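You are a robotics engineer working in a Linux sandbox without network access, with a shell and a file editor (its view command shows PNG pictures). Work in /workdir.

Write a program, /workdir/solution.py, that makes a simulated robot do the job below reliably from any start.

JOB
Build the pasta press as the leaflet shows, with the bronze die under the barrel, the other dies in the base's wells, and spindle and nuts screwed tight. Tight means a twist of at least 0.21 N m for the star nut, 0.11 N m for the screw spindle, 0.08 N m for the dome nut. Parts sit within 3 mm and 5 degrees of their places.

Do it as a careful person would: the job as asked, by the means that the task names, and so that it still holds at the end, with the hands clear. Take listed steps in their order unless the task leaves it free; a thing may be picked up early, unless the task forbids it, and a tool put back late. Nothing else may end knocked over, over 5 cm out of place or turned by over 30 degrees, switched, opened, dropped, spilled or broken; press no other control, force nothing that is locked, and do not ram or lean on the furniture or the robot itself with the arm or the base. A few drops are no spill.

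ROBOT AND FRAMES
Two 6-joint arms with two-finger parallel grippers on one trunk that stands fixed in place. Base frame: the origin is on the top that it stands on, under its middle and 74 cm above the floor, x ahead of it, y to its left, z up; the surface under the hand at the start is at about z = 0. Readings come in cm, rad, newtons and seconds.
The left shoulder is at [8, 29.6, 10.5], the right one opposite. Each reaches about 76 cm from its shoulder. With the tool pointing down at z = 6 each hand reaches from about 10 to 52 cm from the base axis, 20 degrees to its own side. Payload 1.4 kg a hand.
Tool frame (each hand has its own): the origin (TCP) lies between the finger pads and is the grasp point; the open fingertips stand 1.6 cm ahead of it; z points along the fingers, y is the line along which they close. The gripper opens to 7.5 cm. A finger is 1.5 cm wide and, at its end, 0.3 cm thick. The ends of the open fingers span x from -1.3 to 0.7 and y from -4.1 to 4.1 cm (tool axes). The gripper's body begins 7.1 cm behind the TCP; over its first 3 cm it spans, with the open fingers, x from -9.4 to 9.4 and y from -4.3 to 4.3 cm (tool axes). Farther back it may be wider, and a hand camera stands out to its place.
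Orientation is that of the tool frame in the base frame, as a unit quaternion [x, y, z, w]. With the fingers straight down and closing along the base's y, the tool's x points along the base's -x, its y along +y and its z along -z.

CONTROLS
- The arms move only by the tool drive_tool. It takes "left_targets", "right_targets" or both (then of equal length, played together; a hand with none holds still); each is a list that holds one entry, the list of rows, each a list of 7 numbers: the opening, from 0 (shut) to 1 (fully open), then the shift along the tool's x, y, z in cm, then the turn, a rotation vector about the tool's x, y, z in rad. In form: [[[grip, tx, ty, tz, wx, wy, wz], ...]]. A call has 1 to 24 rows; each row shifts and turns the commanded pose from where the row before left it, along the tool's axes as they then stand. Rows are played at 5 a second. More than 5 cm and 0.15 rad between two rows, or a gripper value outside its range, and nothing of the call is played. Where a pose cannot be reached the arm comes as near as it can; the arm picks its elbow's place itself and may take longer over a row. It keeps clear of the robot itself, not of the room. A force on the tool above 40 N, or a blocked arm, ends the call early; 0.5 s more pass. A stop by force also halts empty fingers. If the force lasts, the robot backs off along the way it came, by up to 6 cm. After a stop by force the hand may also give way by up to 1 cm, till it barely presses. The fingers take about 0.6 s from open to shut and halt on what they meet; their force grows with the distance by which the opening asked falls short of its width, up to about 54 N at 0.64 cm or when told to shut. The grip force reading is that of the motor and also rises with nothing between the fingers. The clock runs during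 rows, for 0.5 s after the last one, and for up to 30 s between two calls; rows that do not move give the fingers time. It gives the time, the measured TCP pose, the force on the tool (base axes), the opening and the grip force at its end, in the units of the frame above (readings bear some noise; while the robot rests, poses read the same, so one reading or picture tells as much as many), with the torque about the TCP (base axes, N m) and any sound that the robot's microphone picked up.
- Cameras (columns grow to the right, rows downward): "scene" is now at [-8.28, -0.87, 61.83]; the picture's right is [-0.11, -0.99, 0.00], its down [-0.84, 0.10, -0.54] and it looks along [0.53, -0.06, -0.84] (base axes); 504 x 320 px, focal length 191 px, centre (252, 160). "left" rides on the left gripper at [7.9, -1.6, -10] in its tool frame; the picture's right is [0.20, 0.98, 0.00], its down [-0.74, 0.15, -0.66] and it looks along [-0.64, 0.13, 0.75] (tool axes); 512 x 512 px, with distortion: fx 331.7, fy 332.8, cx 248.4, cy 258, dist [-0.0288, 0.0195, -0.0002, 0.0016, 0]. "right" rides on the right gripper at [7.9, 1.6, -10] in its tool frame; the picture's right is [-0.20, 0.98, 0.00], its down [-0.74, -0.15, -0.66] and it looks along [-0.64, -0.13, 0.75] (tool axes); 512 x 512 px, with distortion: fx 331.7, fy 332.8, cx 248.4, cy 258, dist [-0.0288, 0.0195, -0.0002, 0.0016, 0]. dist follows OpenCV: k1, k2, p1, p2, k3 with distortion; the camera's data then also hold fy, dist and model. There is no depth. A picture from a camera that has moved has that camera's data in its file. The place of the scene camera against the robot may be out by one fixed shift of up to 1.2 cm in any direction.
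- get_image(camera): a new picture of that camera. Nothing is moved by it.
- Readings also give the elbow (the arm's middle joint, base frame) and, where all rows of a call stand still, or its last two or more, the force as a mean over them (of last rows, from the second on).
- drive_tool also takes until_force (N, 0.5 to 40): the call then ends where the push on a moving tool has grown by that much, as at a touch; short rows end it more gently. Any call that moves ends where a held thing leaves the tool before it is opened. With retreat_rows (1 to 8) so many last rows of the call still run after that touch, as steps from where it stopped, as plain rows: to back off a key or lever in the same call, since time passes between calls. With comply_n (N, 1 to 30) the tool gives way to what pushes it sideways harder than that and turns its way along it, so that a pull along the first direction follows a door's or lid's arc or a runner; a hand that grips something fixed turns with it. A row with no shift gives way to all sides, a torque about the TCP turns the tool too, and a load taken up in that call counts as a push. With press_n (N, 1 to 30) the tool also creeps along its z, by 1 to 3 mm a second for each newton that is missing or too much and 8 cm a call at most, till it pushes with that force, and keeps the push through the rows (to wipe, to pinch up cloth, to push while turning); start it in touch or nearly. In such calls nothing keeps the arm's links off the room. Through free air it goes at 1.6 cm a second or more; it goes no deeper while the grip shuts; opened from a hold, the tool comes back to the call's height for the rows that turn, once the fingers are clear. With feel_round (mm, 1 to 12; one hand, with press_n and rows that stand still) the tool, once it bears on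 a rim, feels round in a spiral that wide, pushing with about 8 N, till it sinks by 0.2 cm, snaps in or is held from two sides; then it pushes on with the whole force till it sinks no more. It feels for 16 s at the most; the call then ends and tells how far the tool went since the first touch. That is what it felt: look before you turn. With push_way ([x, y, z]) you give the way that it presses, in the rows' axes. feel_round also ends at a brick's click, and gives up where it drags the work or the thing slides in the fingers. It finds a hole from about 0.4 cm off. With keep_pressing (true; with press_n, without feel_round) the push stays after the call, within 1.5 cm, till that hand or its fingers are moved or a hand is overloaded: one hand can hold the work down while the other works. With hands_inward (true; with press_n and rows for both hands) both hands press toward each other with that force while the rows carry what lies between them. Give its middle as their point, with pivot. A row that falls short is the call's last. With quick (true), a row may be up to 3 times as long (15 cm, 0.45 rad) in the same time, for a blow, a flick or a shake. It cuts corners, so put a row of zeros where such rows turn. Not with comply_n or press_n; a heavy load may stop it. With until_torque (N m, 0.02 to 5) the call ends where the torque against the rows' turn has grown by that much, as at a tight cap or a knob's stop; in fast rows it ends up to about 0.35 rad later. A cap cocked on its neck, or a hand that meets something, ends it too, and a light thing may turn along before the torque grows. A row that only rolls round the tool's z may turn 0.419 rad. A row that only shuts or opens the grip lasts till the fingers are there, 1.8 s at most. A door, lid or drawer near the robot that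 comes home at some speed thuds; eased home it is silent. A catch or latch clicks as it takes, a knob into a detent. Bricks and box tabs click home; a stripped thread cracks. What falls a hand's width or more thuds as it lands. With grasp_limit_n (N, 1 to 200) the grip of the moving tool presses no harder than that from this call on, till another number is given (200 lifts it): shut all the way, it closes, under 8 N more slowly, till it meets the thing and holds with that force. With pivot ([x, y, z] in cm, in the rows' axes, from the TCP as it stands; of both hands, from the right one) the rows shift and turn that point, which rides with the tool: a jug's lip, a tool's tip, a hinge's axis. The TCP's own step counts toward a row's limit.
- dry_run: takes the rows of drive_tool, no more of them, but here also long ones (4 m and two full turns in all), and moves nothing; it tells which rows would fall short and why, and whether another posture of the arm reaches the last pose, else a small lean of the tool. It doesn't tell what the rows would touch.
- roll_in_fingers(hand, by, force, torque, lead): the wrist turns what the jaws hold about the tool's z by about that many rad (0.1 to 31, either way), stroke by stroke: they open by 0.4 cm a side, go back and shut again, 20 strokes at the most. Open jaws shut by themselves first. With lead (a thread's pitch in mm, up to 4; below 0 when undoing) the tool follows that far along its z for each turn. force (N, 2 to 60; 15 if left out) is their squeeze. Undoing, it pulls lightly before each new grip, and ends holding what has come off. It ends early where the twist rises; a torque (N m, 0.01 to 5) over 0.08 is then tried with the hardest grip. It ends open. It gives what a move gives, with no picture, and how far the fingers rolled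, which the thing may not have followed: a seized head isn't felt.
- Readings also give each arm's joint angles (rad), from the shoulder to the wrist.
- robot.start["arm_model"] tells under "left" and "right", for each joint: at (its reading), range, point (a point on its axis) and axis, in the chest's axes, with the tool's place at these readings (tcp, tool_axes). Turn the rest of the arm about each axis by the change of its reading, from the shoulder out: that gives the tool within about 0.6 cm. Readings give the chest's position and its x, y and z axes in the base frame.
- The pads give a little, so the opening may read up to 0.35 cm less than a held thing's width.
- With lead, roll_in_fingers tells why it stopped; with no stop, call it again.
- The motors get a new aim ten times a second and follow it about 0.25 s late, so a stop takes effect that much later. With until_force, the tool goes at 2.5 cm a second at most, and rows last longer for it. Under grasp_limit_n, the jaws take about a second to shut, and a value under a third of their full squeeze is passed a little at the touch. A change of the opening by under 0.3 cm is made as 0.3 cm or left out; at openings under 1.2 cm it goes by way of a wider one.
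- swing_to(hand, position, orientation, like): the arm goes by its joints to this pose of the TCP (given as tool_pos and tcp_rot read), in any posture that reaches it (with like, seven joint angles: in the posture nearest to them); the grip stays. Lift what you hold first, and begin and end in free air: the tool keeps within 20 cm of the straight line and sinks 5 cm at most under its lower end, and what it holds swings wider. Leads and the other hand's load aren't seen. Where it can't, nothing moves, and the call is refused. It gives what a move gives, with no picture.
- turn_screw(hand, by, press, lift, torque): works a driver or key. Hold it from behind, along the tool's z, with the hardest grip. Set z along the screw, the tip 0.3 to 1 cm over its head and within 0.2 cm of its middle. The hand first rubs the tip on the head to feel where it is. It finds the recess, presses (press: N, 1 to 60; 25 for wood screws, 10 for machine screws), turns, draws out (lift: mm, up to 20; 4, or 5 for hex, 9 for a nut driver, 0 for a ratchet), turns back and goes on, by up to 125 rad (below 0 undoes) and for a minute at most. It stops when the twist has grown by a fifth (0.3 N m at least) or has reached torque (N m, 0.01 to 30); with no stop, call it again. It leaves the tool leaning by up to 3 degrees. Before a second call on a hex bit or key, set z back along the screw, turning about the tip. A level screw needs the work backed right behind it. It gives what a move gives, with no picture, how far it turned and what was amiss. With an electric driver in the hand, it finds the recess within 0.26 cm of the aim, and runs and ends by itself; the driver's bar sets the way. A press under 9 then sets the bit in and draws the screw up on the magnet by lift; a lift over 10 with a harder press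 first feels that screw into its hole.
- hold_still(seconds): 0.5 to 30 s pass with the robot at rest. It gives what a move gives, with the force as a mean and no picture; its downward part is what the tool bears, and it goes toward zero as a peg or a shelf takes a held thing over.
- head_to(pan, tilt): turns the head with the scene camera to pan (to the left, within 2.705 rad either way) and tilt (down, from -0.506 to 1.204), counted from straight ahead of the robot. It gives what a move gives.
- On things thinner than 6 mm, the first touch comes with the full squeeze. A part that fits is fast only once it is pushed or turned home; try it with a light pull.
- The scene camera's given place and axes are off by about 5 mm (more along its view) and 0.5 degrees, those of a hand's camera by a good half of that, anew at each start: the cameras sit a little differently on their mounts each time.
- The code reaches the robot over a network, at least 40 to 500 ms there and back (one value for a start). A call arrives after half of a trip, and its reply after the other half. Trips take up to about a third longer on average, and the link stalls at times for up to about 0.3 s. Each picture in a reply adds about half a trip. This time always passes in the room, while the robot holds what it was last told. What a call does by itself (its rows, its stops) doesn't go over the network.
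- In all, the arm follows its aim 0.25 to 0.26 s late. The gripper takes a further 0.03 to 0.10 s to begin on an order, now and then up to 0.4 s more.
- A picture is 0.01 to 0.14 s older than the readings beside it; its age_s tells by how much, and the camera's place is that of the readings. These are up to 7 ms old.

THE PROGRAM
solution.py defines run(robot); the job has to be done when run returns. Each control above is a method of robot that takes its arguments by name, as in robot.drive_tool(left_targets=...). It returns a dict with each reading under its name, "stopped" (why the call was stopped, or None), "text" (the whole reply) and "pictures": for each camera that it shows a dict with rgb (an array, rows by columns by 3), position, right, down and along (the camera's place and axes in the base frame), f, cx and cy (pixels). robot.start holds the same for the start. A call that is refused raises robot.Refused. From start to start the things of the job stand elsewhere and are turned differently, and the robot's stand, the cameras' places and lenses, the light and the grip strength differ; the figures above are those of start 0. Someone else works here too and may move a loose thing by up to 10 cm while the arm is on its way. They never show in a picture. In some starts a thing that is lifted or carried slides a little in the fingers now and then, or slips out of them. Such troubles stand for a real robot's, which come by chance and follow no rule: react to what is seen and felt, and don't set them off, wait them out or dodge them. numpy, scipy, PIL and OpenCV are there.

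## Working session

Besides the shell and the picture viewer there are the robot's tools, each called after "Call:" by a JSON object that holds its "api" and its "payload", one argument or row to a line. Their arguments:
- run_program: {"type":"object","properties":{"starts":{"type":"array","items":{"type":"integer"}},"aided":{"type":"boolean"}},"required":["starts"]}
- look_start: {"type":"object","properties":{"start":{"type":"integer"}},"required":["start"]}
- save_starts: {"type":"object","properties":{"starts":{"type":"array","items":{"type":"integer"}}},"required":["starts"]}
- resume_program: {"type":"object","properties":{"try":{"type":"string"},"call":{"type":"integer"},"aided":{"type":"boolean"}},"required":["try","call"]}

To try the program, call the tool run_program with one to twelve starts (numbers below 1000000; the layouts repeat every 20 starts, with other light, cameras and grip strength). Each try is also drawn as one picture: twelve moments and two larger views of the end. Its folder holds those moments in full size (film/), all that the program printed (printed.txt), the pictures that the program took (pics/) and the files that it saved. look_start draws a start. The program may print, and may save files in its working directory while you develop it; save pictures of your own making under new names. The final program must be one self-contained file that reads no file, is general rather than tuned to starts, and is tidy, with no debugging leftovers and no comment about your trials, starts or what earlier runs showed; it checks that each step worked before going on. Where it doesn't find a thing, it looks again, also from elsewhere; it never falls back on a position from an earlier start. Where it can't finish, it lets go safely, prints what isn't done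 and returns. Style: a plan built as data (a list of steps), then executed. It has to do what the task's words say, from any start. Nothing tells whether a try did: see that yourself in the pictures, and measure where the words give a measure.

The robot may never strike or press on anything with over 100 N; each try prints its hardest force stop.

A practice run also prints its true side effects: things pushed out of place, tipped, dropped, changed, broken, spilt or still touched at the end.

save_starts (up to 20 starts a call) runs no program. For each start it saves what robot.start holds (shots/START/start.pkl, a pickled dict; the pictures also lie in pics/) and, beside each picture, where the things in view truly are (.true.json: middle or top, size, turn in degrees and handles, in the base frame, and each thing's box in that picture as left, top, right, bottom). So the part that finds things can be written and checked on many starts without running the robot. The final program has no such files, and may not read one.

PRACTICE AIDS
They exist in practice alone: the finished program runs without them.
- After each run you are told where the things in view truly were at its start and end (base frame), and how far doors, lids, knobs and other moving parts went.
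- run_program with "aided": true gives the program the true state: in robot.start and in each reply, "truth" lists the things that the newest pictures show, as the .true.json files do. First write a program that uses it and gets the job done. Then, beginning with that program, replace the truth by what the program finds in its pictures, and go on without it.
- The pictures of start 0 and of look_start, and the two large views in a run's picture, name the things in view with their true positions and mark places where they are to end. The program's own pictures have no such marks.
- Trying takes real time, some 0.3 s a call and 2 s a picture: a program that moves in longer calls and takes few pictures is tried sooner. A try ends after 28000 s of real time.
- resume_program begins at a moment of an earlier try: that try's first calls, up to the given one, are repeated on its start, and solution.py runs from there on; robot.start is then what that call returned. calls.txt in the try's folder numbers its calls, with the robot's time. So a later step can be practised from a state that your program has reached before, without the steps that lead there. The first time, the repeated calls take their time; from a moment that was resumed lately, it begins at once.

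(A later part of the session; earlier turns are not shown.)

```bash
cd /workdir && cat src/50_arm.py
```

```text
# ---------------------------------------------------------------- an arm

SIDES = {'left': -1, 'right': 1}
JOINT_LOW = np.array([-2.583, -1.536, 0.4, -1.536, 0.035, -2.059])
JOINT_HIGH = np.array([3.019, 2.059, 3.054, 1.536, 3.107, 2.059])
UPPER_ARM, FOREARM, WRIST, HAND = 26.4, np.array([24.5, 0, 6]), 7.4, np.array([4.4, 0, 16.63])
FULL_WIDTH = 7.5
LENS = np.array([7.88, 1.63, -10.0])  # the place of the right hand's camera; the left hand mirrors it

LAG = np.array([6.8, 7.7, 5.0, 10.2, 11.0, 10.9]) * 1e-3    # by which friction holds a joint behind its command
LOAD_LAG = np.array([0, 0.57, 0.36, 0.87, 1.8, 0]) * 1e-3   # the same, for each cm of the hand's lever on the joint
DROOP = np.array([0, 0.12, 0.15, -0.15, 0.7, 0]) * 1e-3     # by which a joint yields, for each cm of that lever
BACKLASH = np.array([2.8, 0.8, 0.3, 0.2, 1.5, 0.8]) * 1e-3  # by which a link trails its motor
SAG = np.array([0, 5, 6, 2, 0, 0]) * 1e-3
OFFSET_SPREAD = np.array([12, 10, 10, 25, 30, 25]) * 1e-3
DRIFT_SPREAD = np.full(6, 4e-3)                       # the part of the offsets that changes with posture


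def cut_block(near, far):
    return np.array([[[[x, y, z] for x in (front, back)] for y in (0, thick)] for z, front, back, thick in (near, far)])


# Cuts through a finger: z along the tool, x of its front and back, and its thickness.
FINGER_CUTS = ((1.55, 0.68, -0.7, 0.3), (-1.5, 0.85, -2.8, 0.65), (-4.4, 0.87, -4.9, 1.9),
               (-5.8, 0.9, -9.0, 2.6), (-7.1, 0.9, -9.4, 2.6))
FINGER_BLOCKS = [cut_block(a, b) for a, b in zip(FINGER_CUTS, FINGER_CUTS[1:])]
RAIL_BLOCK = cut_block((-5.9, 0.9, -9.2, 8.6), (-9.3, 0.5, -9.2, 8.6)) - [0, 4.3, 0]
FINGER_PLANES = [np.unique(ConvexHull(b.reshape(-1, 3)).equations.round(6), axis=0) for b in FINGER_BLOCKS]
RAIL_PLANES = np.unique(ConvexHull(RAIL_BLOCK.reshape(-1, 3)).equations.round(6), axis=0)
FINGER_POINTS = np.concatenate([lattice(b, step) for b, step in zip(FINGER_BLOCKS, (0.8, 1.2, 1.5, 1.5))])
HULL_POINTS = np.vstack([lattice(cut_block(FINGER_CUTS[0], FINGER_CUTS[3]), 1.2), lattice(FINGER_BLOCKS[3], 1.5)])
RAIL_POINTS = lattice(RAIL_BLOCK, 1.3)
# The right hand's motor, camera stalk and camera, as balls (x, y, z, radius); the left hand mirrors it.
HAND_BALLS = np.array([[-4.4, 0, z, 3.0] for z in (-10, -12, -14, -16.5)] + [[-8.5, 0, -11, 1.8]]
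                      + [[x, 0.12 * (x + 4.4), -11.5, 0.9] for x in np.arange(-1, 8, 1.2)] + [[8.7, 1.7, -10.9, 1.8]])
# Balls that hold the open fingers and their rail, to keep the two hands apart.
COARSE_BALLS = np.array([[x, y, -6.5, 3.6] for x in (-1.8, -6.5) for y in (-3.4, 3.4)]
                        + [[x, s * 4.2, z, r] for s in BOTH for x, z, r in ((-1.5, -2.5, 2.4), (-0.3, 0.3, 1.5))])
# Balls along the links: weights of the shoulder, elbow, wrist, heel and the heel's axis, then the radius.
LINK_BALLS = np.array([[1 - t, t, 0, 0, 0, 4.0] for t in np.linspace(0, 1, 8)]
                      + [[0, 1 - t, t, 0, 0, 4.2] for t in np.linspace(0, 1, 9)]
                      + [[0, 0, 0.5, 0.5, 0, 3.6], [0, 0, 0, 1, 0, 3.6], [0, 0, 0, 1, 5, 3.4], [0, 0, 0, 1, 7, 3.4]])
ALLOWANCE = 0.04  # for the arm's errors, per cm from the grasp point
# The edges of the open fingers that the hand's own camera sees, for the near and the far finger.
FINGER_EDGES = {1: ((0.28, 0.67, 2.1), (-0.76, -2.58, -4.16)), -1: ((0.29, 0.6, 2.03), (-0.56, -2.86, -5.21))}


def chain(side, q):
    """The tool's pose, and a point on and the direction of each joint's axis."""
    turn = rz(side * q[0])
    foot = np.array([6, -30 * side, 10.5])
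    shoulder = foot + 2 * turn[:, 0]
    elbow = shoulder + UPPER_ARM * (turn @ ry(q[1]))[:, 2]
    wrist = elbow + turn @ ry(q[1] + q[2] - np.pi / 2) @ FOREARM
    link = turn @ ry(q[1] + q[2] + q[3] - np.pi)
    heel = wrist - WRIST * link[:, 2]
    R = link @ rx(-side * (q[4] - np.pi / 2)) @ rz(-side * q[5]) @ DOWN
    axes = np.array([[0, 0, side], turn[:, 1], turn[:, 1], turn[:, 1], -side * link[:, 0], side * R[:, 2]])
    return pose(R, heel + R @ HAND), np.array([foot, shoulder, elbow, wrist, heel, heel]), axes


def joints_for(side, T):
    """The joint angles that give a tool pose, or None if it lies too far away."""
    x, y, z = T[:3, 3] - T[:3, :3] @ HAND - [6, -30 * side, 10.5]
    turn = np.arctan2(y, x)
    M = rz(-turn) @ T[:3, :3] @ DOWN
    pitch = np.arctan2(M[0, 2], M[2, 2])
    r, z = np.hypot(x, y) - 2 + WRIST * np.sin(pitch), z + WRIST * np.cos(pitch)
    forearm = norm(FOREARM)
    cosine = (r * r + z * z - UPPER_ARM ** 2 - forearm ** 2) / (2 * UPPER_ARM * forearm)
    if abs(cosine) > 1:
        return None
    bend = np.arccos(cosine)
    shoulder = np.arctan2(r, z) - np.arctan2(forearm * np.sin(bend), UPPER_ARM + forearm * cosine)
    elbow = bend + np.arctan2(FOREARM[2], FOREARM[0])
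    return np.array([side * turn, shoulder, elbow, pitch + np.pi - shoulder - elbow,
                     side * np.arcsin(np.clip(M[1, 2], -1, 1)) + np.pi / 2, -side * np.arctan2(M[1, 0], M[1, 1])])


def friction(side, q):
    """How far each joint stays behind a moving command, and how far weight pulls it off."""
    T, points, axes = chain(side, q)
    levers = (np.cross(apply(T, [-4.4, 0, -11]) - points, [0, 0, -1]) * axes).sum(1)
    levers[1] = (levers[1] + UPPER_ARM * np.sin(q[1])) / 2
    return LAG + LOAD_LAG * np.abs(levers), DROOP * levers


def leeway(q):
    """How far the joints are from their limits."""
    return -1.0 if q is None else min((q - JOINT_LOW).min(), (JOINT_HIGH - q).min())


def sweep(change):
    """About how far a change of the joints moves the arm's fastest point."""
    return norm(change * [55, 55, 45, 32, 26, 14])


def carry(T, balls):
    return np.column_stack([apply(T, balls[:, :3]), balls[:, 3]])


def between(a, b):
    """The least distance between two sets of balls."""
    return (cdist(a[:, :3], b[:, :3]) - a[:, 3:] - b[:, 3]).min()


def jaws(finger, width):
    """The points of a finger, for both fingers at an opening, and those of their rail."""
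    return [(finger + [0, width / 2, 0]) * [1, s, 1] for s in BOTH] + [RAIL_POINTS]


def guard_room(side, q, width, other_q, heading=0.0):
    """How far a hand's command is from where the robot stops it, at the mast or at the root of the nearer arm."""
    x, y, _ = chain(side, q)[0][:3, 3]
    guards = [(np.eye(4), solid) for solid in MAST if np.hypot(x, y) < 23]
    if np.hypot(x - 6, abs(y) - 30) < 24:
        near, root = (side, q) if side * y < 0 else (-side, other_q)
        foot = shift(6, -30 * near)
        shoulder = foot @ upright(yaw=near * root[0])
        guards += zip((foot, shoulder, shoulder @ pose(ry(root[1]), (2, 0, 10.5))), GUARDS)
    if not guards:
        return 4.0
    lag, droop = friction(side, q)
    balls = np.vstack([np.insert(np.vstack(jaws(HULL_POINTS, width)), 3, 0, 1), HAND_BALLS * [1, side, 1, 1]])
    balls = carry(chain(side, q + heading * lag - droop)[0], balls)
    return min((distance(guard, apply(inv(frame), balls[:, :3])) - balls[:, 3]).min() - 0.4 for frame, guard in guards)


class Body(namedtuple('Body', 'links coarse fine')):
    def gaps(self, obstacles):
        """The room from the table and from each obstacle, up to 4 cm."""
        links = obstacles.gaps(self.links[4:]).min(1)
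        hand = obstacles.gaps(self.coarse).min(1)
        close = hand < 3
        hand[close] = obstacles.gaps(self.fine, close).min(1)
        table = min((balls[:, 2] - balls[:, 3]).min() for balls in (self.links[4:], self.fine))
        return np.append(table, np.minimum(links, hand)).clip(max=4)

    def apart(self, other):
        return between(np.vstack(self[:2]), np.vstack(other[:2]))

    @property
    def elbow_room(self):
        """The room between the hand and its own upper arm."""
        return between(self.links[:7], np.vstack([self.links[len(LINK_BALLS):], self.coarse])) + 1


def behind(planes, points, eye, grow):
    """Which points a convex block hides from an eye."""
    depth = -(points @ planes[:, :3].T + planes[:, 3] - grow)
    rate = (eye - points) @ planes[:, :3].T + 1e-12
    enter = np.where(rate < 0, depth / rate, 0).max(1)
    return np.maximum(enter, 0) < np.where(rate > 0, depth / rate, 1).min(1)


class Arm:
    """An arm: its state as read, its true pose as believed, and its moves."""

    def __init__(self, robot, belief, name):
        self.robot, self.belief, self.name, self.side = robot, belief, name, SIDES[name]
        self.foot = shift(6, -30 * self.side, 10.5)
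        self.mount = Frame(belief, None, self.foot @ pose(ry(-0.01), (0, 0, -0.25)), [0.5, 0.3, 0.25, 0.006, 0.008, 0.003])
        self.offsets, self.drift = Offsets(belief, OFFSET_SPREAD), Offsets(belief, DRIFT_SPREAD)
        self.command = self.reading = self.read_pose(robot.start)
        self.q = joints_for(self.side, self.command)
        self.goal = self.q.copy()
        self.heading = np.zeros(6)  # -1 to 1: the way that each joint moved last
        self.trim = np.zeros(6)     # added to the commands
        self.adrift = False
        self.width, self.grip, self.load = robot.start[name + '_grip_width'], 1.0, None
        self.force = self.torque = np.zeros(3)
        self.rest = joints_for(self.side, aim((22, -42 * self.side, 26), -30 * self.side, 40))
        self.calibrations, self.pairs, self.lens = 0, [], None
        self.note_camera(robot.start['pictures'][name])
        self.camera = Frame(belief, self, self.lens, [0.3, 0.3, 0.3, 0.005, 0.005, 0.005])

    # The model.

    def read_pose(self, reply):
        return pose(Rotation.from_quat(reply[self.name + '_tcp_rot']).as_matrix(), reply[self.name + '_tool_pos'])

    def note_pose(self, T):
        q = joints_for(self.side, T)
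        keep = np.exp(-norm(q - self.q) / 0.8)
        self.drift.values = keep * self.drift.values
        self.belief.loosen(self.drift.slot, DRIFT_SPREAD * np.sqrt(1 - keep ** 2), keep)
        self.q = q

    def note(self, reply):
        self.reading = self.read_pose(reply)
        self.note_pose(self.reading)
        self.width = reply[self.name + '_grip_width']
        self.force, self.torque = reply[self.name + '_force'], reply[self.name + '_wrist_torque']

    def note_camera(self, picture):
        """Takes the tool's pose from a picture of this hand, less what all pictures differ from the readings by."""
        self.pairs.append((self.reading, camera_pose(picture)))
        turn = Rotation.from_matrix([(inv(tool) @ camera)[:3, :3] for tool, camera in self.pairs]).mean()
        self.lens = pose(turn.as_matrix(), LENS * [1, self.side, 1])
        bias = np.median([(tool @ self.lens - camera)[:3, 3] for tool, camera in self.pairs], 0)
        self.note_pose(shift(*bias) @ camera_pose(picture) @ inv(self.lens))

    @property
    def error(self):
        return self.offsets.values + self.drift.values + SAG - BACKLASH * self.heading

    def chain(self, q):
        T, points, axes = chain(self.side, q + self.error)
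        move = self.mount.relative @ inv(self.foot)
        return move @ T, apply(move, points), axes @ move[:3, :3].T

    @property
    def pose(self):
        return self.chain(self.q)[0]

    def jacobian(self, point):
        _, points, axes = self.chain(self.q)
        J = self.mount.jacobian(point)
        J[:, self.offsets.slot] = J[:, self.drift.slot] = np.hstack([np.cross(axes, point - points), axes]).T
        return J

    def solve(self, T):
        """The joint readings at which the tool truly has this pose, or None."""
        q = joints_for(self.side, self.foot @ inv(self.mount.relative) @ T)
        q = None if q is None else q - self.error
        return q if leeway(q) > 0.02 else None

    def reach(self, T):
        q = self.solve(T)
        if q is None:
            raise Trouble(f'the {self.name} arm cannot reach that far')
        return q

    def finger_edges(self):
        lines = []
        for near, (thickness, back) in FINGER_EDGES.items():
            def at(x, y, z):
                return x, (y + self.width / 2) * near * self.side, z
            outer = [at(x, y, z) for x, y, z in zip((0.65, 0.85, 0.85), thickness, (1.46, -1.48, -4.9))]
            inner = [at(0.65, 0, 1.46)] + [at(x, 0, z) for x, z in zip(back, (1.46, -1.48, -4.9))]
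            path = outer[::-1] + inner
            lines += [Solid('line', *p, *q) for p, q in zip(path, path[1:])]
        return lines

    def link_balls(self, q):
        """The tool's pose, and balls for the upper arm, the forearm, the wrist and the hand's motor and camera."""
        T, points, axes = self.chain(q)
        links = LINK_BALLS[:, :5] @ np.vstack([points[1:5], -self.side * axes[4]])
        return T, np.vstack([np.column_stack([links, LINK_BALLS[:, 5]]), carry(T, HAND_BALLS * [1, self.side, 1, 1])])

    def body(self, q, width, loaded=True):
        """Balls round the arm and its load, and fine ones for the fingers and the load alone."""
        T, links = self.link_balls(q)
        coarse, fine = [COARSE_BALLS], jaws(FINGER_POINTS, width)
        if self.load and loaded:
            fine.append(apply(self.load.relative, self.load.kind.skin))
            coarse.append(np.insert(fine[-1][::3], 3, 1.0, 1))
        fine = np.vstack(fine)
        links[:, 3] += np.minimum(ALLOWANCE * norm(links[:, :3] - T[:3, 3]), 1.0)
        return Body(links, carry(T, np.vstack(coarse)), carry(T, np.column_stack([fine, ALLOWANCE * norm(fine)])))

    def hides(self, points, eye, q=None, width=None, grow=0.08):
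        """Which points the arm hides from an eye."""
        T, balls = self.link_balls(self.q if q is None else q)
        local, seen_from = apply(inv(T), points), apply(inv(T), eye)
        hidden = behind(RAIL_PLANES, local, seen_from, 2 * grow)
        half = [0, (self.width if width is None else width) / 2, 0]
        for s in BOTH:
            for planes in FINGER_PLANES:
                hidden |= behind(planes, local * [1, s, 1] - half, seen_from * [1, s, 1] - half, grow)
        if norm(seen_from - self.lens[:3, 3]) < 3:
            balls = balls[:len(LINK_BALLS) - 7]
        way, to_balls = points - eye, balls[:, :3] - eye
        part = np.clip(way @ to_balls.T / (way ** 2).sum(1)[:, None], 0, 1)
        return hidden | (norm(part[..., None] * way[:, None] - to_balls) < balls[:, 3]).any(1)

    # The moves.

    def lead(self, q):
        """The command that brings the joints to these readings."""
        lag, droop = friction(self.side, q)
        return q + self.heading * lag - droop + self.trim

    def row(self, T):
        """The row that takes the command to a pose, rounded as the robot plays it."""
        step = twist(inv(self.command) @ T)
        step = np.append(step[:3].round(2), step[3:].round(4))
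        self.command = self.command @ pose(Rotation.from_rotvec(step[3:]).as_matrix(), step[:3])
        return [float(self.grip)] + step.tolist()

    def follow(self, path, grips=None, **options):
        """Moves through joint readings, about one a row, each command leading by what friction holds back."""
        rows, at = [], joints_for(self.side, self.command)
        for q, self.grip in zip(path, grips or [self.grip] * len(path)):
            self.heading = np.clip(self.heading + (q - self.goal) / 0.001, -1, 1)
            self.goal = q
            lead = np.clip(self.lead(q), JOINT_LOW + 0.002, JOINT_HIGH - 0.002)
            step = twist(inv(self.command) @ chain(self.side, lead)[0])
            count = max(norm(step[:3]) / 4.6, norm(step[3:]) / (0.3 if options.get('quick') else 0.14))
            rows += [self.row(chain(self.side, part)[0]) for part in np.linspace(at, lead, int(count) + 2)[1:]]
            at = lead
        for first in range(0, len(rows), 24):
            reply = self.robot.drive_tool(**{self.name + '_targets': [rows[first:first + 24]]}, **options)
            self.note(reply)
            if reply['stopped'] or any('out of reach' in key for key in reply):
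                self.command, self.goal = self.reading, self.q.copy()
                self.heading, self.trim, self.adrift = np.zeros(6), np.zeros(6), True
                raise Halted(f"the {self.name} arm {reply['stopped'] or 'fell short'}")
        return reply

    def realign(self):
        """Sets the command anew, which a stop has left known only roughly."""
        T = chain(self.side, self.lead(self.goal))[0]
        position, orientation = T[:3, 3].round(2), Rotation.from_matrix(T[:3, :3]).as_quat().round(4)
        self.note(self.robot.swing_to(hand=self.name, position=position.tolist(), orientation=orientation.tolist(),
                                      like=np.insert(self.goal, 2, 0).tolist()))
        self.command, self.adrift = pose(Rotation.from_quat(orientation).as_matrix(), position), False

    def set_width(self, width):
        return self.follow([self.goal] * 2, [width / FULL_WIDTH] * 2)

    def paced(self, waypoints, pace=lambda q: 2.0):
        """Readings along straight lines in joint space, at most pace(q) apart, easing into ends and corners."""
        corners = [self.goal]
        for q in waypoints:
            corners += list(np.linspace(corners[-1], q, int(sweep(q - corners[-1]) / 1.5) + 2)[1:])
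        corners = np.array(corners)[np.append(True, sweep(np.diff(corners, axis=0)) > 1e-6)]
        if len(corners) < 3:
            return corners[-1:]
        steps = sweep(np.diff(corners, axis=0))
        bends = sweep(np.diff(np.diff(corners, axis=0) / steps[:, None], axis=0))
        speeds = [0.4] + [min(pace(q), 1.5 / (bend + 0.1)) for q, bend in zip(corners[1:], bends)] + [0.4]
        marks = np.append(0, np.cumsum(steps))
        speeds = np.sqrt((np.square(speeds) + 2.0 * np.abs(marks[:, None] - marks)).min(1))
        times = np.append(0, np.cumsum(2 * steps / (speeds[1:] + speeds[:-1])))
        rows = np.linspace(0, times[-1], int(times[-1]) + 2)[1:]
        return np.column_stack([np.interp(rows, times, joint) for joint in corners.T])

    def line(self, T, step=1.0):
        """Joint readings along the straight line from the goal to a tool pose."""
        start = self.chain(self.goal)[0]
        move = twist(inv(start) @ T)
        count = int(max(norm(move[:3]), 20 * norm(move[3:])) / step) + 1
        return [self.reach(start @ pose(Rotation.from_rotvec(move[3:] * t).as_matrix(), move[:3] * t))
                for t in np.linspace(0, 1, count + 1)[1:]]

    def slide(self, T, step=1.0, **options):
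        """Moves the tool along a straight line, step cm a row."""
        path = self.line(T, step)
        return self.follow(path + path[-1:], **options)

    def move(self, x=0.0, y=0.0, z=0.0, step=1.0, **options):
        """Shifts the goal along the world's axes."""
        return self.slide(shift(x, y, z) @ self.chain(self.goal)[0], step, **options)

    def approach(self, T, tolerance):
        """Comes to a pose with every joint moving as it must to go on downward.

        Friction then holds each joint back alike each time, so that what is missed can be trimmed away.
        """
        q, onward = self.reach(T), self.reach(shift(z=-0.5) @ T)
        heading = np.where(onward >= q, 1.0, -1.0)
        back = (onward - q) * 0.6 + 0.9 * heading * friction(self.side, q)[0]
        q = q + BACKLASH * (heading - self.heading)
        for gain in (0.75, 0.5, 0.4):
            self.follow([q - back * share for share in (1, 1, 1, 0.7, 0.45, 0.25, 0.1, 0, 0)])
            self.trim = self.trim + gain * (q - self.q)
            miss = self.pose[:3, 3] - T[:3, 3]
            log('   approach', 10 * miss)  # DEBUG
            if norm(miss / tolerance) < 1:
                break

    def wiggle(self, radius):
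        """Circles round the goal, out to a radius and back."""
        T = self.chain(self.goal)[0]
        sizes = radius * np.sin(np.linspace(0.3, np.pi, 22))
        self.follow([self.reach(shift(*size * way) @ T) for size, way in zip(sizes, np.tile(ring(7), (4, 1)))])

    def rise(self):
        """Lifts the hand straight out of whatever stands round it, leaning it as the height demands."""
        T, _, axes = chain(self.side, self.goal)
        self.follow(self.paced([joints_for(self.side, nudge(T, np.append([0, 0, lift], -lean * axes[1]), T[:3, 3]))
                                for lift, lean in ((3, 0.09), (9, 0.45), (12, 0.62))]))
```

```bash
cd /workdir && cat src/60_world.py
```

```text
# ---------------------------------------------------------------- the table as the robot knows it

# Shares of a thing's edges that show in a picture.
GONE = 0.3         # below this it has left its place
SEEN = 0.42        # above this it is at its place
ASKEW = 0.55       # below this a big thing is not quite where it is believed to be
FOUND = 0.58       # above this it counts as found where a hand searches for it
FOUND_AFAR = 0.67  # the same for the head
MOVED = 0.65       # above this it may be believed to have moved a little
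CLEAR = 0.75       # above this no better fit is sought

ROOMY = 1.6   # the room that an arm keeps on its way
ORIGIN = np.zeros(3)
RAY = np.array([0, -0.26, 0.966])  # in a hand camera's axes: the middle of what the fingers leave free
PAD = shift(z=0.9)                 # the middle of what the fingers hold, in the tool's frame
SLIDE = np.array([0.4, 0.03, 0.4, 0.01, 0.1, 0.01])  # how far a part may slide in the fingers, about the pad
GRID = np.array([[(x, y, 0.0) for y in np.arange(-72, 73, CELL)] for x in np.arange(-2, 80, CELL)])
CELLS = GRID.reshape(-1, 3)
AHEAD = ring(24)[np.arange(-4, 5)]  # the ways in which the fence closes the table off
BULKY = ('base', 'rack', 'leaflet')  # no hand searches while one of these is unknown

Trial = namedtuple('Trial', 'jacobian spread fit')


class World:
    """The arms and the things: looking at them, and finding ways between them."""

    def __init__(self, robot):
        self.robot, self.belief = robot, Belief()
        self.arms = [Arm(robot, self.belief, name) for name in SIDES]
        self.head, self.gaze = Frame(self.belief, None, np.eye(4), np.zeros(6)), None
        self.bounds, self.mirages = np.zeros(len(AHEAD)), []
        self.random = np.random.default_rng(0)
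        self.inventory = [Thing(self.belief, name) for name in ON_TABLE]
        for name, *place in RACK:
            thing = Thing(self.belief, name)
            thing.put(self.the('rack'), shift(*place), standing(thing.kind, 0.05))
            thing.lost = False
            self.inventory.append(thing)

    def other(self, arm):
        return self.arms[arm is self.arms[0]]

    def the(self, name):
        return next(thing for thing in self.inventory if thing.name == name)

    @property
    def things(self):
        """The things whose places are known."""
        return [thing for thing in self.inventory if not (thing.lost or thing.root.lost)]

    @property
    def loose(self):
        """Those of them that stand on the table, save the leaflet."""
        return [thing for thing in self.things if thing.parent is None and thing.name != 'leaflet']

    @property
    def missing(self):
        return [thing for thing in self.inventory if thing.lost]

    def near(self, point, radius):
        return [thing for thing in self.things if norm(thing.middle[:2] - point[:2]) < radius + thing.kind.radius]

    # Looking.

    def look(self, arm):
        """A view from a hand. Its open fingers tell where the camera sits on it."""
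        picture = self.robot.get_image(camera=arm.name)['pictures'][arm.name]
        arm.note_camera(picture)
        view = View(picture, arm.camera)
        if arm.width > FULL_WIDTH - 0.1 and arm.calibrations < 6:
            noise = np.diag([0.05, 0.05, 0.05, 0.004, 0.004, 0.004]) ** 2
            trial = self.trial(view, arm, arm.finger_edges(), arm.pose[:3, 3], noise,
                               lambda points: np.zeros(len(points), bool))
            arm.calibrations += self.believe(view, trial)
        return view

    def look_down(self, gaze):
        """A view from the head at a pan and a tilt."""
        if gaze != self.gaze:
            self.robot.head_to(pan=gaze[0], tilt=gaze[1])
        picture = self.robot.get_image(camera='scene')['pictures']['scene']
        if gaze != self.gaze:
            self.head.put(None, camera_pose(picture), [0.6, 0.6, 0.8, 0.008, 0.008, 0.008])
        self.gaze = gaze
        return View(picture, self.head)

    def trial(self, view, frame, shape, pivot, noise, hidden):
        """The best fit of a shape to a view that the belief allows."""
        view.pose = view.camera.pose
        jacobian = frame.jacobian(pivot) - view.camera.jacobian(pivot)
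        spread = self.belief.spread(jacobian, noise)
        fit = Match(view, shape, frame.pose, spread, pivot, hidden).best()
        return Trial(jacobian, spread, fit._replace(share=0.0) if fit.count and fit.z @ fit.z > 40 else fit)

    def believe(self, view, trial):
        """Corrects the belief by a fit, if enough of the shape showed."""
        if trial.fit.count < 20 or trial.fit.share <= SEEN:
            return False
        self.belief.update(*trial)
        view.pose = view.camera.pose
        return True

    def slack(self, thing):
        """How a thing may have moved unnoticed: in the fingers, on the table or on another thing."""
        if thing.parent in self.arms:
            return lever(inv(thing.relative) @ PAD, ORIGIN) @ np.diag(SLIDE)
        if thing.parent is None:
            return standing(thing.kind, 0.6, 0.08, 0)
        if thing.thread is not None:
            return standing(thing.kind, 0.01, 0.3, 0.3)
        return np.diag([0.25, 0.25, 0.4, 0.05, 0.05, 0.05])

    def pile(self, thing):
        """A thing and all that it bears, and their shape in its frame."""
        members = [thing] + [load for load in self.inventory if load.root is thing and load is not thing and not load.lost]
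        shape = []
        for member in members:
            for s in member.kind.lines or member.kind.shape:
                x, y, z = apply(inv(thing.pose) @ member.pose, [s.x, s.y, 0])
                shape.append(s if member is thing else s._replace(x=x, y=y, z0=s.z0 + z, z1=s.z1 + z))
        return members, shape

    def observe(self, views, thing):
        """Fits a thing, with all that it bears, to some views, one by one. Returns the fits."""
        (members, shape), fits = self.pile(thing), []
        for view in views:
            ray = thing.middle - view.eye
            noise = np.diag([0.02, 0.02, 0.02, 0.004, 0.004, 0.004]) ** 2
            noise[:3, :3] += np.outer(ray, ray) * 0.006 ** 2
            trial = self.trial(view, thing, shape, thing.middle, noise, self.cover(view.eye, members))
            self.believe(view, trial)
            fits.append(trial.fit)
        return fits

    def examine(self, views, thing, suspect=False):
        """Observes a thing; tells the best share of its edges that showed, or None if it is out of sight.

        A suspect, or a big thing that fits badly, has moved by its slack if that fits clearly better.
        """
        before = self.belief.save()
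        fits = self.observe(views, thing)
        share, count = pooled(fits)
        askew = thing.parent is None and any(fit.count > 80 and fit.share < ASKEW for fit in fits)
        if askew or suspect and count >= 20 and share < CLEAR:
            best, needed = self.belief.save(), max(share + 0.1, MOVED)
            for order in permutations(views):
                self.belief.restore(before)
                thing.loosen(self.slack(thing))
                for arm in self.arms:
                    self.belief.loosen(arm.drift.slot, askew * DRIFT_SPREAD)
                wide = self.observe(order, thing)
                log('   slack', thing.name, share, count, *pooled(wide), pooled(wide)[0] > needed)  # DEBUG
                if pooled(wide)[0] > needed and pooled(wide)[1] > max(0.7 * count, 30):
                    best, needed, fits = self.belief.save(), pooled(wide)[0], wide
            self.belief.restore(best)
            for view in views:
                view.pose = view.camera.pose
        least = 12 if views[0].camera is self.head else 20
        return max((fit.share for fit in fits if fit.count >= least), default=None)

    def study(self, views, things, suspect=None):
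        """Examines things, the biggest first and the suspect last; tells the shares by thing."""
        things = sorted(things, key=lambda thing: (thing is suspect, thing.name == 'leaflet', -thing.kind.radius))
        return {thing: self.examine(views, thing, thing is suspect) for thing in things}

    # Finding.

    def free_cells(self):
        return self.obstacles().gaps(np.insert(CELLS + [0, 0, 0.5], 3, 0, 1)).min(0) > 0.3

    def vacant(self, place):
        """Whether no known thing stands at a place, or has its bore there."""
        return (self.obstacles().gaps(np.array([[*place, 0.5, 1.2]])).min() > 0
                and all(norm(thing.pose[:2, 3] - place) > 2.5 for thing in self.things))

    def open_cells(self, view):
        """Which cells of the table a view shows, with no known thing on them."""
        shown = self.free_cells() & view.covers(view.project(CELLS))
        shown[shown] = ~self.cover(view.eye, [])(CELLS[shown] + [0, 0, 0.7])
        return shown

    def seen_cells(self, view):
        """Those of them on which a small thing would show as a whole."""
        known = (self.open_cells(view) | ~self.free_cells()).reshape(GRID.shape[:2])
        return cv2.erode(known.astype(np.uint8), None).ravel() > 0

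    def forget(self, thing):
        """Gives a thing up for lost. From afar, it is not believed to be at the same place again."""
        log('forget', thing.name)  # DEBUG
        thing.lost = True
        if thing.name not in BULKY:
            self.mirages.append((thing.name, thing.pose[:2, 3]))

    def review(self, view):
        """Checks all things against a view, and searches it for the missing ones."""
        afar = view.camera is self.head
        for thing, share in self.study([view], self.things).items():
            checked = thing.parent is None and thing.name != 'leaflet' and (afar or thing.name not in BULKY)
            if checked and share is not None and share < (SEEN if afar else GONE):
                self.forget(thing)
        for thing in self.missing:
            if thing.parent and not afar and (self.examine([view], thing, suspect=True) or 0) > FOUND:
                thing.lost = False
        for size in sorted({thing.kind.size for thing in self.missing}, reverse=True):
            self.find(view, [thing for thing in self.missing if thing.kind.size == size], FOUND_AFAR if afar else FOUND)
        self.enclose()

    def find(self, view, things, least):
        """Searches the open table for things that might be taken for each other."""
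        cells = CELLS[self.open_cells(view)]
        kinds = {thing.name: thing for thing in things if len(cells) > 8}
        options = [option for thing in kinds.values() for option in self.options(view, thing, cells)]
        for merit, name, T in sorted(options, key=lambda option: -option[0]):
            log('      option', name, merit, T[:2, 3], yaw_of(T))  # DEBUG
            thing = next((thing for thing in things if thing.name == name and thing.lost), None)
            mirage = view.camera is self.head and any(seen == name and norm(T[:2, 3] - place) < 1.5
                                                      for seen, place in self.mirages)
            if thing and merit > least and not mirage and self.vacant(T[:2, 3]):
                log('found', name, merit, T[:2, 3], yaw_of(T))  # DEBUG
                thing.put(None, T, standing(thing.kind, 1.0))
                thing.lost = False
                self.observe([view], thing)

    def options(self, view, thing, cells):
        """Merit, name and pose for some places where a view may show a thing, with all that it bears."""
        kind, shape, hidden = thing.kind, self.pile(thing)[1], self.cover(view.eye, [])
        step = CELL / (4 if kind.radius < 6 else 2 if kind.radius < 20 else 1)
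        spread = np.eye(6)[:, [0, 1, 5]] * [step, step, step / kind.radius * (kind.fold > 0)]
        for T, cost in islice(sightings(view, kind, shape, cells, step), 5):
            fit = Match(view, shape, T, spread, T[:3, 3], hidden).best()
            if fit.count >= 12:
                T = nudge(T, spread @ fit.z, T[:3, 3])
                core = apply(T, kind.core)
                unseen = hidden(core) | ~view.covers(view.project(core)) & (thing.name != 'leaflet')
                yield fit.share - cost - 0.5 * unseen.mean(), thing.name, T

    def enclose(self):
        """Widens the fence ahead of the robot, which keeps the arms near the things and so off the room's walls."""
        for arm in self.arms:
            self.bounds = np.maximum(self.bounds, (arm.body(arm.rest, FULL_WIDTH).links[:, :3] @ AHEAD.T).max(0) + 8)
        for thing in self.loose:
            self.bounds = np.maximum(self.bounds, (apply(thing.pose, thing.kind.skin) @ AHEAD.T).max(0) + 12)

    def doubt(self, thing, other):
        """The standard deviations of a thing's pose against another's."""
        jacobian = thing.jacobian(thing.pose[:3, 3]) - other.jacobian(thing.pose[:3, 3])
        return np.sqrt(np.diag(jacobian @ self.belief.covariance @ jacobian.T))

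    def cover(self, eye, spared, arms=None):
        """A test of which points the arms, and all things but the spared ones, hide from an eye."""
        blocks = [(inv(thing.pose), thing.kind, thing.middle) for thing in self.things if thing not in spared]

        def hidden(points):
            result = np.any([hides(s, points, eye) for s in STAND], 0)
            for arm in self.arms if arms is None else arms:
                result |= arm.hides(points, eye)
            ways = points - eye
            for to_local, kind, middle in blocks:
                part = np.clip(ways @ (middle - eye) / (ways ** 2).sum(1), 0, 1)
                close = norm(eye + part[:, None] * ways - middle) < np.hypot(kind.radius, kind.height / 2)
                if close.any():
                    local, seen_from = apply(to_local, points[close]), apply(to_local, eye)
                    result[close] |= np.any([hides(s, local, seen_from) for s in kind.shape if s.form != 'mark'], 0)
            return result
        return hidden

    # Keeping clear.

    def obstacles(self, spared=()):
        """The robot's fixed parts, the fence, and all things that are neither held nor spared."""
        placed = [(thing.pose, thing.kind.shape) for thing in self.things
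                  if thing not in spared and thing.parent not in self.arms] + [(np.eye(4), STAND)]
        placed += [(upright(yaw=np.arctan2(y, x)), [box(20, 200, 0, 200, x=bound + 20)])
                   for (x, y, _), bound in zip(AHEAD, self.bounds) if bound]
        return Obstacles([(T, s) for T, shape in placed for s in shape if s.form != 'mark'])

    def apart(self, arm, q, other_q):
        """The room between the two arms."""
        return arm.body(q, FULL_WIDTH).apart(self.other(arm).body(other_q, FULL_WIDTH))

    def room_for(self, arm, width):
        """A measure of the room that an arm has, by its joint readings, with its fingers this wide."""
        obstacles, other_q = self.obstacles(), self.other(arm).q
        other = self.other(arm).body(other_q, FULL_WIDTH)

        def room(q):
            body = arm.body(q, width)
            return min(body.gaps(obstacles).min(), body.apart(other), body.elbow_room, guard_room(arm.side, q, width, other_q))
        return room

    def back_off(self, arm):
        """Takes a hand out of close quarters."""
        arm.trim = np.zeros(6)
        arm.follow(arm.paced(self.exit(arm, arm.goal, self.room_for(arm, arm.width)), lambda q: 1.2))
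        if arm.adrift:
            arm.realign()

    def travel(self, arm, goal, width=None):
        """Moves an arm to joint readings by a free way, the slower the less room there is.

        Once the hand is out in the open, its fingers go to width.
        """
        if arm.adrift:
            self.back_off(arm)
        tight, room = self.room_for(arm, arm.width), self.room_for(arm, width or arm.width)
        way_out, way_in = self.exit(arm, arm.goal, tight), self.exit(arm, goal, room)
        if room(way_out[-1]) < ROOMY - 0.3:
            way_out += self.exit(arm, way_out[-1], room)
        waypoints = self.route(arm, way_out[-1], way_in[-1], room)
        arm.trim = np.zeros(6)
        path = arm.paced(way_out[1:] + waypoints + way_in[-2::-1], lambda q: np.clip(0.6 + 1.5 * tight(q), 0.8, 5.5))
        out = np.argmin(sweep(path - way_out[-1]))
        arm.follow(path, [arm.grip] * out + [width / FULL_WIDTH if width else arm.grip] * (len(path) - out))
        miss = twist(inv(arm.chain(goal)[0]) @ arm.pose)  # DEBUG
        log('   travel', arm.name, miss)  # DEBUG

    def exit(self, arm, q, room):
        """The best straight way from joint readings, upward or backward, to where there is room."""
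        T, first, best = arm.chain(q)[0], room(q), (-np.inf, [q])
        for up, back, lean in ((1, 0, 0), (0, 1, 0), (0.6, 0.6, 0), (1, 0, 0.03), (-0.3, 1.1, 0), (0.3, 0.8, -0.03)):
            way, gaps = [q], [first]
            while gaps[-1] < ROOMY and len(way) < 16 and gaps[-1] > min(first, 0.6) - 0.25:
                size = len(way)
                step = arm.solve(shift(z=up * size) @ T @ pose(ry(lean * size), (0, 0, -back * size)))
                if step is None:
                    break
                way.append(step)
                gaps.append(room(step))
            merit = 3 * min(gaps) + min(gaps[-1], ROOMY) - 0.06 * len(way)
            best = max(best, (merit, way), key=lambda option: option[0])
        return best[1]

    def route(self, arm, start, goal, room):
        """The waypoints after start, from a roadmap whose edges are checked as they are needed."""
        margin = min(ROOMY - 0.3, room(start) - 0.15, room(goal) - 0.15)

        def free(a, b):
            length, done = sweep(b - a), 0.0
            while done < length:
                spare = room(a + (b - a) * done / length) - margin
                if spare < 0:
                    return False
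                done += max(spare, 1.0)
            return True

        if margin > -0.3 and free(start, goal):
            return [goal]
        nodes, checked = [start, goal], {}
        for _ in range(5 if margin > -0.3 else 0):
            nodes += [q for q in self.samples(arm, start, goal) if q is not None and room(q) > margin + 0.5]
            lengths = sweep(np.array(nodes)[:, None] - nodes) + 6
            for (i, j), is_free in checked.items():
                lengths[i, j] = lengths[j, i] = lengths[i, j] * is_free
            for _ in range(60):
                before, path = dijkstra(lengths, indices=1, return_predecessors=True)[1], [0]
                while before[path[-1]] >= 0:
                    path.append(before[path[-1]])
                if path[-1] != 1:
                    break
                for i, j in zip(path, path[1:]):
                    if (i, j) not in checked:
                        checked[i, j] = free(nodes[i], nodes[j])
                    if not checked[i, j]:
                        lengths[i, j] = lengths[j, i] = 0
                        break
                else:
                    return [nodes[i] for i in path[1:]]
        raise Blocked(f'no free way for the {arm.name} arm')

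    def samples(self, arm, start, goal):
        """Joint readings above and behind both ends of a way, and round about between them."""
        for q in (start, goal):
            T = arm.chain(q)[0]
            for size in (4, 8, 13, 20):
                up, back = self.random.uniform(0, size, 2)
                yield arm.solve(shift(z=up) @ T @ pose(ry(self.random.uniform(0, 0.035 * size)), (0, 0, -back)))
                near = q + self.random.normal([0, -1, 0, -1, 0, 0], 1) * 0.015 * size
                yield near if leeway(near) > 0.05 else None
        for _ in range(14):
            q = self.random.dirichlet([1, 1, 0.6]) @ np.array([start, goal, arm.rest])
            q += self.random.normal([0, -0.2, 0, -0.15, 0, 0], 0.22)
            yield q if leeway(q) > 0.05 else None

    # Choosing where to look from.

    def viewpoints(self, arm, point, ranges):
        """Joint readings and camera places that put a point in the free part of a hand's picture."""
        lens, (x, y, _) = arm.camera.relative, point - arm.foot[:3, 3]
        for azimuth, tilt, roll, range_ in self.random.uniform([-120, -15, -1.25, ranges[0]], [120, 70, 1.25, ranges[1]],
                                                               (2500, 4)):
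            R = aim(ORIGIN, np.degrees(np.arctan2(y, x)) + azimuth, tilt)[:3, :3] @ rz(roll ** 3)
            eye = point - range_ * R @ lens[:3, :3] @ RAY
            q = arm.solve(pose(R, eye - R @ lens[:3, 3]))
            if leeway(q) > 0.08 and eye[2] > point[2]:
                yield q, eye

    def vantage(self, arm, points, ranges, merit, spared=(), busy=(), blocked=None):
        """The joint readings from which a hand sees points best, by merit(eye).

        It keeps clear of the other arm at all readings in busy; blocked(eye) tells what that arm will hide.
        """
        options = [(merit(eye) * np.exp(-sweep(q - arm.goal) / 600), q, eye)
                   for q, eye in self.viewpoints(arm, points.mean(0), ranges)]
        obstacles, best, best_q, other_q = self.obstacles(), 0.0, None, self.other(arm).q
        others = [self.other(arm).body(q, FULL_WIDTH) for q in busy]
        for worth, q, eye in sorted(options, key=lambda option: -option[0]):
            if worth <= best:
                break
            body = arm.body(q, FULL_WIDTH)
            if min(body.elbow_room, guard_room(arm.side, q, FULL_WIDTH, other_q), *body.gaps(obstacles),
                   *(body.apart(other) for other in others)) > 2:
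                hidden = self.cover(eye, spared, [])(points) | arm.hides(points, eye, q)
                worth *= 1 - (hidden | (blocked(eye) if blocked else False)).mean()
                if worth > best:
                    best, best_q = worth, q
        if best_q is None:
            raise Blocked(f'no place for the {arm.name} hand to look from')
        return best_q
```

```bash
cd /workdir && cat src/70_planner.py src/75_scout.py
```

```text
# ---------------------------------------------------------------- choosing grasps

# hold is the tool's pose in the thing's frame; turn is the thing's turn at the place where it goes,
# and swing is how far it can be screwed in from there.
Grasp = namedtuple('Grasp', 'cost arm tilt width hold turn swing')
# spot is the pose on the table by way of which the thing has to go, if any.
Plan = namedtuple('Plan', 'cost thing grasp spot')
# A stroke turns a thing clockwise, by size, from the turn start.
Stroke = namedtuple('Stroke', 'arm hold opening start size')
TURNING = 0.9  # the room beside a thing for each finger, as the hand swings back round it
RUN_UP, OVERRUN = 0.06, 0.04  # by which a hand may swing past the start and the end of a stroke
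AWKWARD = 3.5  # the cost of a grasp above which a way round is sought
TURNS = np.radians(np.arange(0, 360, 10))
TABLE_TILTS = (30, 40, 47, 20, 10, 0, -10)  # for a thing that only moves about the table


def hold_for(kind, tilt, grip):
    height = kind.tips + 0.65 * np.cos(np.radians(tilt)) + 0.68 * np.sin(np.radians(tilt))
    return aim((grip.x, grip.y, height), grip.azimuth, tilt) @ inv(PAD)


def lift_for(thing):
    """How far above its grasp a hand first comes to a thing."""
    return 2.0 if thing.root.name == 'base' else max(5.0, thing.kind.height - thing.kind.tips + 1.5)


def opening(grip, room):
    return min(FULL_WIDTH, grip.width + 2 * room)


class Planner:
    """Finds the arm and the grasp by which a thing gets from where it is to a place."""

    def __init__(self, world):
        self.world = world
        self.chosen, self.failed = [], []  # each grasp as its thing, arm and tilt
        self.shyness = 0.0                 # of the arms' roots; it grows with each failure

    def blame(self):
        """Makes the grasp that was chosen last, and its arm, less welcome for that thing."""
        self.failed += self.chosen

    def strain(self, arm, tool, heights, width, obstacles, limit=np.inf):
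        """How awkward a tool pose is at these heights above it; infinite if it cannot be had."""
        readings = [arm.solve(shift(z=height) @ tool) for height in heights]
        least = min(leeway(q) for q in readings)
        if least < 0.06:
            return np.inf
        cost = np.exp(-least / 0.1) + 0.25 * (readings[0][4] - np.pi / 2) ** 2 + 0.05 * readings[0][5] ** 2
        crowding = 0.0
        for q in readings:
            if cost + crowding >= limit:
                return np.inf
            body = arm.body(q, width, loaded=False)
            gaps = body.gaps(obstacles)
            if gaps.min() < 0.03 or body.elbow_room < 0.5:
                return np.inf
            guard = guard_room(arm.side, q, width, self.world.other(arm).rest, np.sign(readings[0] - readings[-1]))
            if guard < -0.3:
                return np.inf
            crowding = max(crowding, 1.2 * np.exp(-gaps[1:] / 0.45).sum() + 3 * np.exp((self.shyness - guard) / 0.45))
        return cost + crowding

    def best_turn(self, arm, place, hold, turns, heights, width, obstacles):
        """The least strain of a hold over some turns of a place about its own axis, and that turn."""
        best = (np.inf, 0.0)
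        for turn in turns:
            tool = place @ upright(yaw=turn) @ hold
            best = min(best, (self.strain(arm, tool, heights, width, obstacles, best[0]), turn))
        return best

    def swing(self, arm, place, hold, heights, width, obstacles):
        """The widest range of turns through which a hold can screw a thing: its start and its size."""
        turns = np.radians(np.arange(0, 360, 6))
        free = [self.strain(arm, place @ upright(yaw=turn) @ hold, heights, width, obstacles, 2.4) < 2.4
                for turn in turns]
        runs = [(np.roll(free, -k - 1)[::-1].tolist() + [False]).index(False) for k in range(len(turns))]
        return turns[np.argmax(runs)] - RUN_UP, (max(runs) - 1) * turns[1] - RUN_UP - OVERRUN

    def stroke(self, thing, place, heights, at_hand):
        """The best way to screw a thing that stands on its thread, if need be with the arm that is not at hand."""
        kind, obstacles, strokes = thing.kind, self.world.obstacles([thing]), []
        for arm in self.world.arms:
            for tilt in (40, 50, 60, 30, 70):
                hold = hold_for(kind, tilt, kind.grips[0])
                width = opening(kind.grips[0], TURNING)
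                strokes.append(Stroke(arm, hold, width, *self.swing(arm, place, hold, heights, width, obstacles)))
        best = max(strokes, key=lambda stroke: min(stroke.size, 2.1) + 0.25 * (stroke.arm is at_hand))
        if best.size < 0.3:
            raise Trouble(f'no hand can turn the {thing.name}')
        return best

    def direct(self, thing, source, place, heights, screwed=False):
        """The best grasp that takes a thing at source and lowers it to place from these heights, or None."""
        kind, obstacles = thing.kind, self.world.obstacles([thing])
        turns = TURNS[::len(TURNS) // kind.fold] if kind.fold else TURNS
        best, size = Grasp(np.inf, *[None] * 6), 0.0
        tilts, grips = (TABLE_TILTS, kind.grips + kind.spare) if place[2, 3] < 0.5 else (kind.tilts, kind.grips)
        off_table = shift(z=max(0.12 - kind.tips - source[2, 3], 0))
        for rank, tilt in enumerate(tilts):
            for arm in self.world.arms:
                for grip in grips:
                    hold = off_table @ hold_for(kind, tilt, grip)
                    cost = 0.12 * rank + 0.1 * abs(grip.y) * (grip in kind.spare)
                    cost += sum(0.3 + 0.3 * (failed[2] == tilt) for failed in self.failed if failed[:2] == (thing, arm))
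                    if cost < best.cost:
                        strain, taken = self.best_turn(arm, source, hold, turns, (0, lift_for(thing)),
                                                       opening(grip, 0.8), obstacles)
                        cost += strain
                    if cost >= best.cost:
                        continue
                    if screwed:
                        put, size = self.swing(arm, place, hold, heights, opening(grip, 0.4), obstacles)
                        cost += 1.5 / size if size > 0.6 else np.inf
                    else:
                        strain, put = self.best_turn(arm, place, hold, turns if kind.fold == 2 else TURNS, heights,
                                                     opening(grip, 0.4), obstacles)
                        cost += strain
                    if cost < best.cost:
                        best = Grasp(cost, arm, tilt, grip.width, upright(yaw=taken) @ hold, put - taken, size)
        return best if best.arm else None

    def free_spots(self, thing):
        """Places on the table, in front of and beside the press, with room round them; the best first."""
        base, obstacles = self.world.the('base').pose, self.world.obstacles([thing])
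        spots = apply(base, [(x, y, 0) for x in range(-24, 5, 4) for y in range(-30, 31, 4)])
        room = obstacles.gaps(np.insert(spots + [0, 0, 0.5], 3, thing.kind.radius, 1)).min(0)
        worth = np.minimum(room, 7) - 0.3 * norm(spots - [24, 0, 0])
        return [spots[k] for k in np.argsort(-worth) if room[k] > 1.5]

    def staged(self, thing, place, heights, screwed):
        """A plan that puts a thing down where another grasp can take it on to place."""
        best = Plan(np.inf, thing, None, None)
        for rank, spot in enumerate(self.free_spots(thing)[:14]):
            for yaw in TURNS[:18:3] if thing.kind.fold == 2 else [0.0]:
                stage = upright(*spot, yaw)
                second = self.direct(thing, stage, place, heights, screwed)
                first = second and second.cost < best.cost and self.direct(thing, thing.pose, stage, (0, 5))
                if first and first.cost + second.cost < best.cost:
                    best = Plan(first.cost + second.cost, thing, first, stage)
            if best.cost < 3 + 0.3 * rank:
                break
        return best

    def choose(self, step, things, place):
        """The best plan that brings one of these things to the place of a step."""
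        if not things:
            raise Trouble(f'the {step.part} is missing')
        self.shyness = 0.4 * sum(failed[0] in things for failed in self.failed)
        grasps = [self.direct(thing, thing.pose, place, step.heights, step.pitch > 0) for thing in things]
        plans = [Plan(grasp.cost if grasp else np.inf, thing, grasp, None) for thing, grasp in zip(things, grasps)]
        if min(plan.cost for plan in plans) > AWKWARD:
            plans += [self.staged(thing, place, step.heights, step.pitch > 0) for thing in things
                      if thing.kind.stands and thing.root.name != 'base']
        best = min(plans, key=lambda plan: plan.cost + (plan.spot is not None))
        if not best.grasp:
            raise Trouble(f'no hand can bring the {step.part} to its place')
        self.chosen = [(best.thing, best.grasp.arm, best.grasp.tilt)]
        return best

    def spot_for(self, grasp):
        """A pose on the table to which a hand can bring what it holds."""
        arm, thing, obstacles = grasp.arm, grasp.arm.load, self.world.obstacles()
        for spot in self.free_spots(thing):
            strain, turn = self.best_turn(arm, shift(*spot), inv(thing.relative), TURNS, (0.6, 3),
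                                          opening(grasp, 0.4), obstacles)
            if strain < 2.4:
                return upright(*spot, turn)
        raise Trouble(f'no place to put the {thing.name} down')


# ---------------------------------------------------------------- getting about and finding things

GAZES = ((0.0, 1.03), (0.45, 0.95), (-0.45, 0.95), (0.0, 0.8))  # pans and tilts of the head
SEARCH_VIEWS = 12


class Scout:
    """Brings the arms from place to place and keeps track of the things."""

    def __init__(self, robot):
        self.world = World(robot)

    def park(self, arm):
        if sweep(arm.goal - arm.rest) > 1:
            self.world.travel(arm, arm.rest)

    def park_both(self):
        first, second = self.world.arms
        with suppress(Blocked):  # the second may be in its way
            self.park(first)
        self.park(second)
        self.park(first)

    def go(self, arm, goal, busy=(), width=None):
        """Brings an arm to joint readings; the other arm makes way for them, and for those in busy."""
        world, other = self.world, self.world.other(arm)
        try:
            if any(world.apart(arm, q, other.q) < ROOMY for q in [goal, *busy]):
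                self.park(other)
            world.travel(arm, goal, width)
        except Blocked:
            log('blocked')  # DEBUG
            self.park_both()
            world.travel(arm, goal, width)

    def glance(self, arms, thing):
        """Looks at a thing and its neighbours from these hands; tells the share of each that is in sight."""
        world = self.world
        shares = world.study([world.look(arm) for arm in arms], world.near(thing.middle, 9), thing)
        return {other: share for other, share in shares.items() if share is not None}

    def inspect(self, arms, thing):
        """A glance that makes sure that the thing, and what stands on the table round it, are at their places."""
        for other, share in self.glance(arms, thing).items():
            if share < (SEEN if other is thing else GONE * (other.parent is None)) and other.name != 'leaflet':
                if other.name not in BULKY and other.parent not in self.world.arms:
                    self.world.forget(other)
                raise Trouble(f'the {other.name} is not where it should be')

    def overview(self):
        """Parks the arms and goes over the table with the head. Tells which cells it has seen."""
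        world, seen = self.world, False
        self.park_both()
        for gaze in GAZES:
            view = world.look_down(gaze)
            world.review(view)
            seen = seen | world.seen_cells(view)
            if not any(world.the(name).lost for name in BULKY):
                break
        if world.the('base').lost or world.the('rack').lost:
            raise Trouble('the base or the rack is nowhere to be seen')
        return seen

    def peer(self, point, arms):
        """Goes over the table round a point with the first of these hands that can. Tells which cells it has seen."""
        world, points = self.world, point + np.vstack([7 * ring(8), ORIGIN])
        spared = [thing for thing in world.near(point, 0) if thing.name != 'leaflet']
        for arm in arms:
            with suppress(Blocked):
                self.go(arm, world.vantage(arm, points, (24, 42), lambda eye: (eye - point)[2] / norm(eye - point) ** 1.5,
                                           spared, [world.other(arm).q]))
                view = world.look(arm)
                world.review(view)
                return world.seen_cells(view)
        return False

    def search(self):
        """Looks for all that is missing: where it was last, then near the other things where it has looked least."""
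        world = self.world
        hope = np.where(self.overview(), 0.1, 1.0)
        hope *= np.max([np.exp(-((norm(CELLS - thing.middle) - thing.kind.radius) / 15) ** 2) for thing in world.loose], 0)
        clues = [thing for thing in world.missing if thing.pose[:2, 3].any()]
        for thing in clues:
            hope *= 1 + 30 * np.exp(-(norm(CELLS - thing.middle) / 14) ** 2)
        for _ in range(SEARCH_VIEWS):
            if all(thing.name == 'leaflet' for thing in world.missing):
                return
            hope *= world.free_cells()
            odds = (cv2.GaussianBlur(hope.reshape(GRID.shape[:2]), (0, 0), 2).ravel() * (hope > 0)) ** 4
            point = clues.pop().middle if clues else world.random.choice(CELLS, p=odds / odds.sum())
            log('search', [thing.name for thing in world.missing], point)  # DEBUG
            seen = self.peer(point, sorted(world.arms, key=lambda arm: norm(arm.foot[:3, 3] - point)))
            hope *= np.where(seen, 0.1, 1.0) * np.where(norm(CELLS - point) < 7, 0.4, 1.0)

    def survey(self):
        """Finds the things. Looking at some of them from each hand also tells the errors of that arm."""
        world = self.world
        self.overview()
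        for arm in world.arms:
            outermost = min(world.loose, key=lambda thing: arm.side * thing.middle[1])
            for point in np.linspace(outermost.pose[:3, 3], world.the('base').pose[:3, 3], 3):
                self.peer(point, [arm])
            self.park(arm)
        if world.missing:
            self.search()
```

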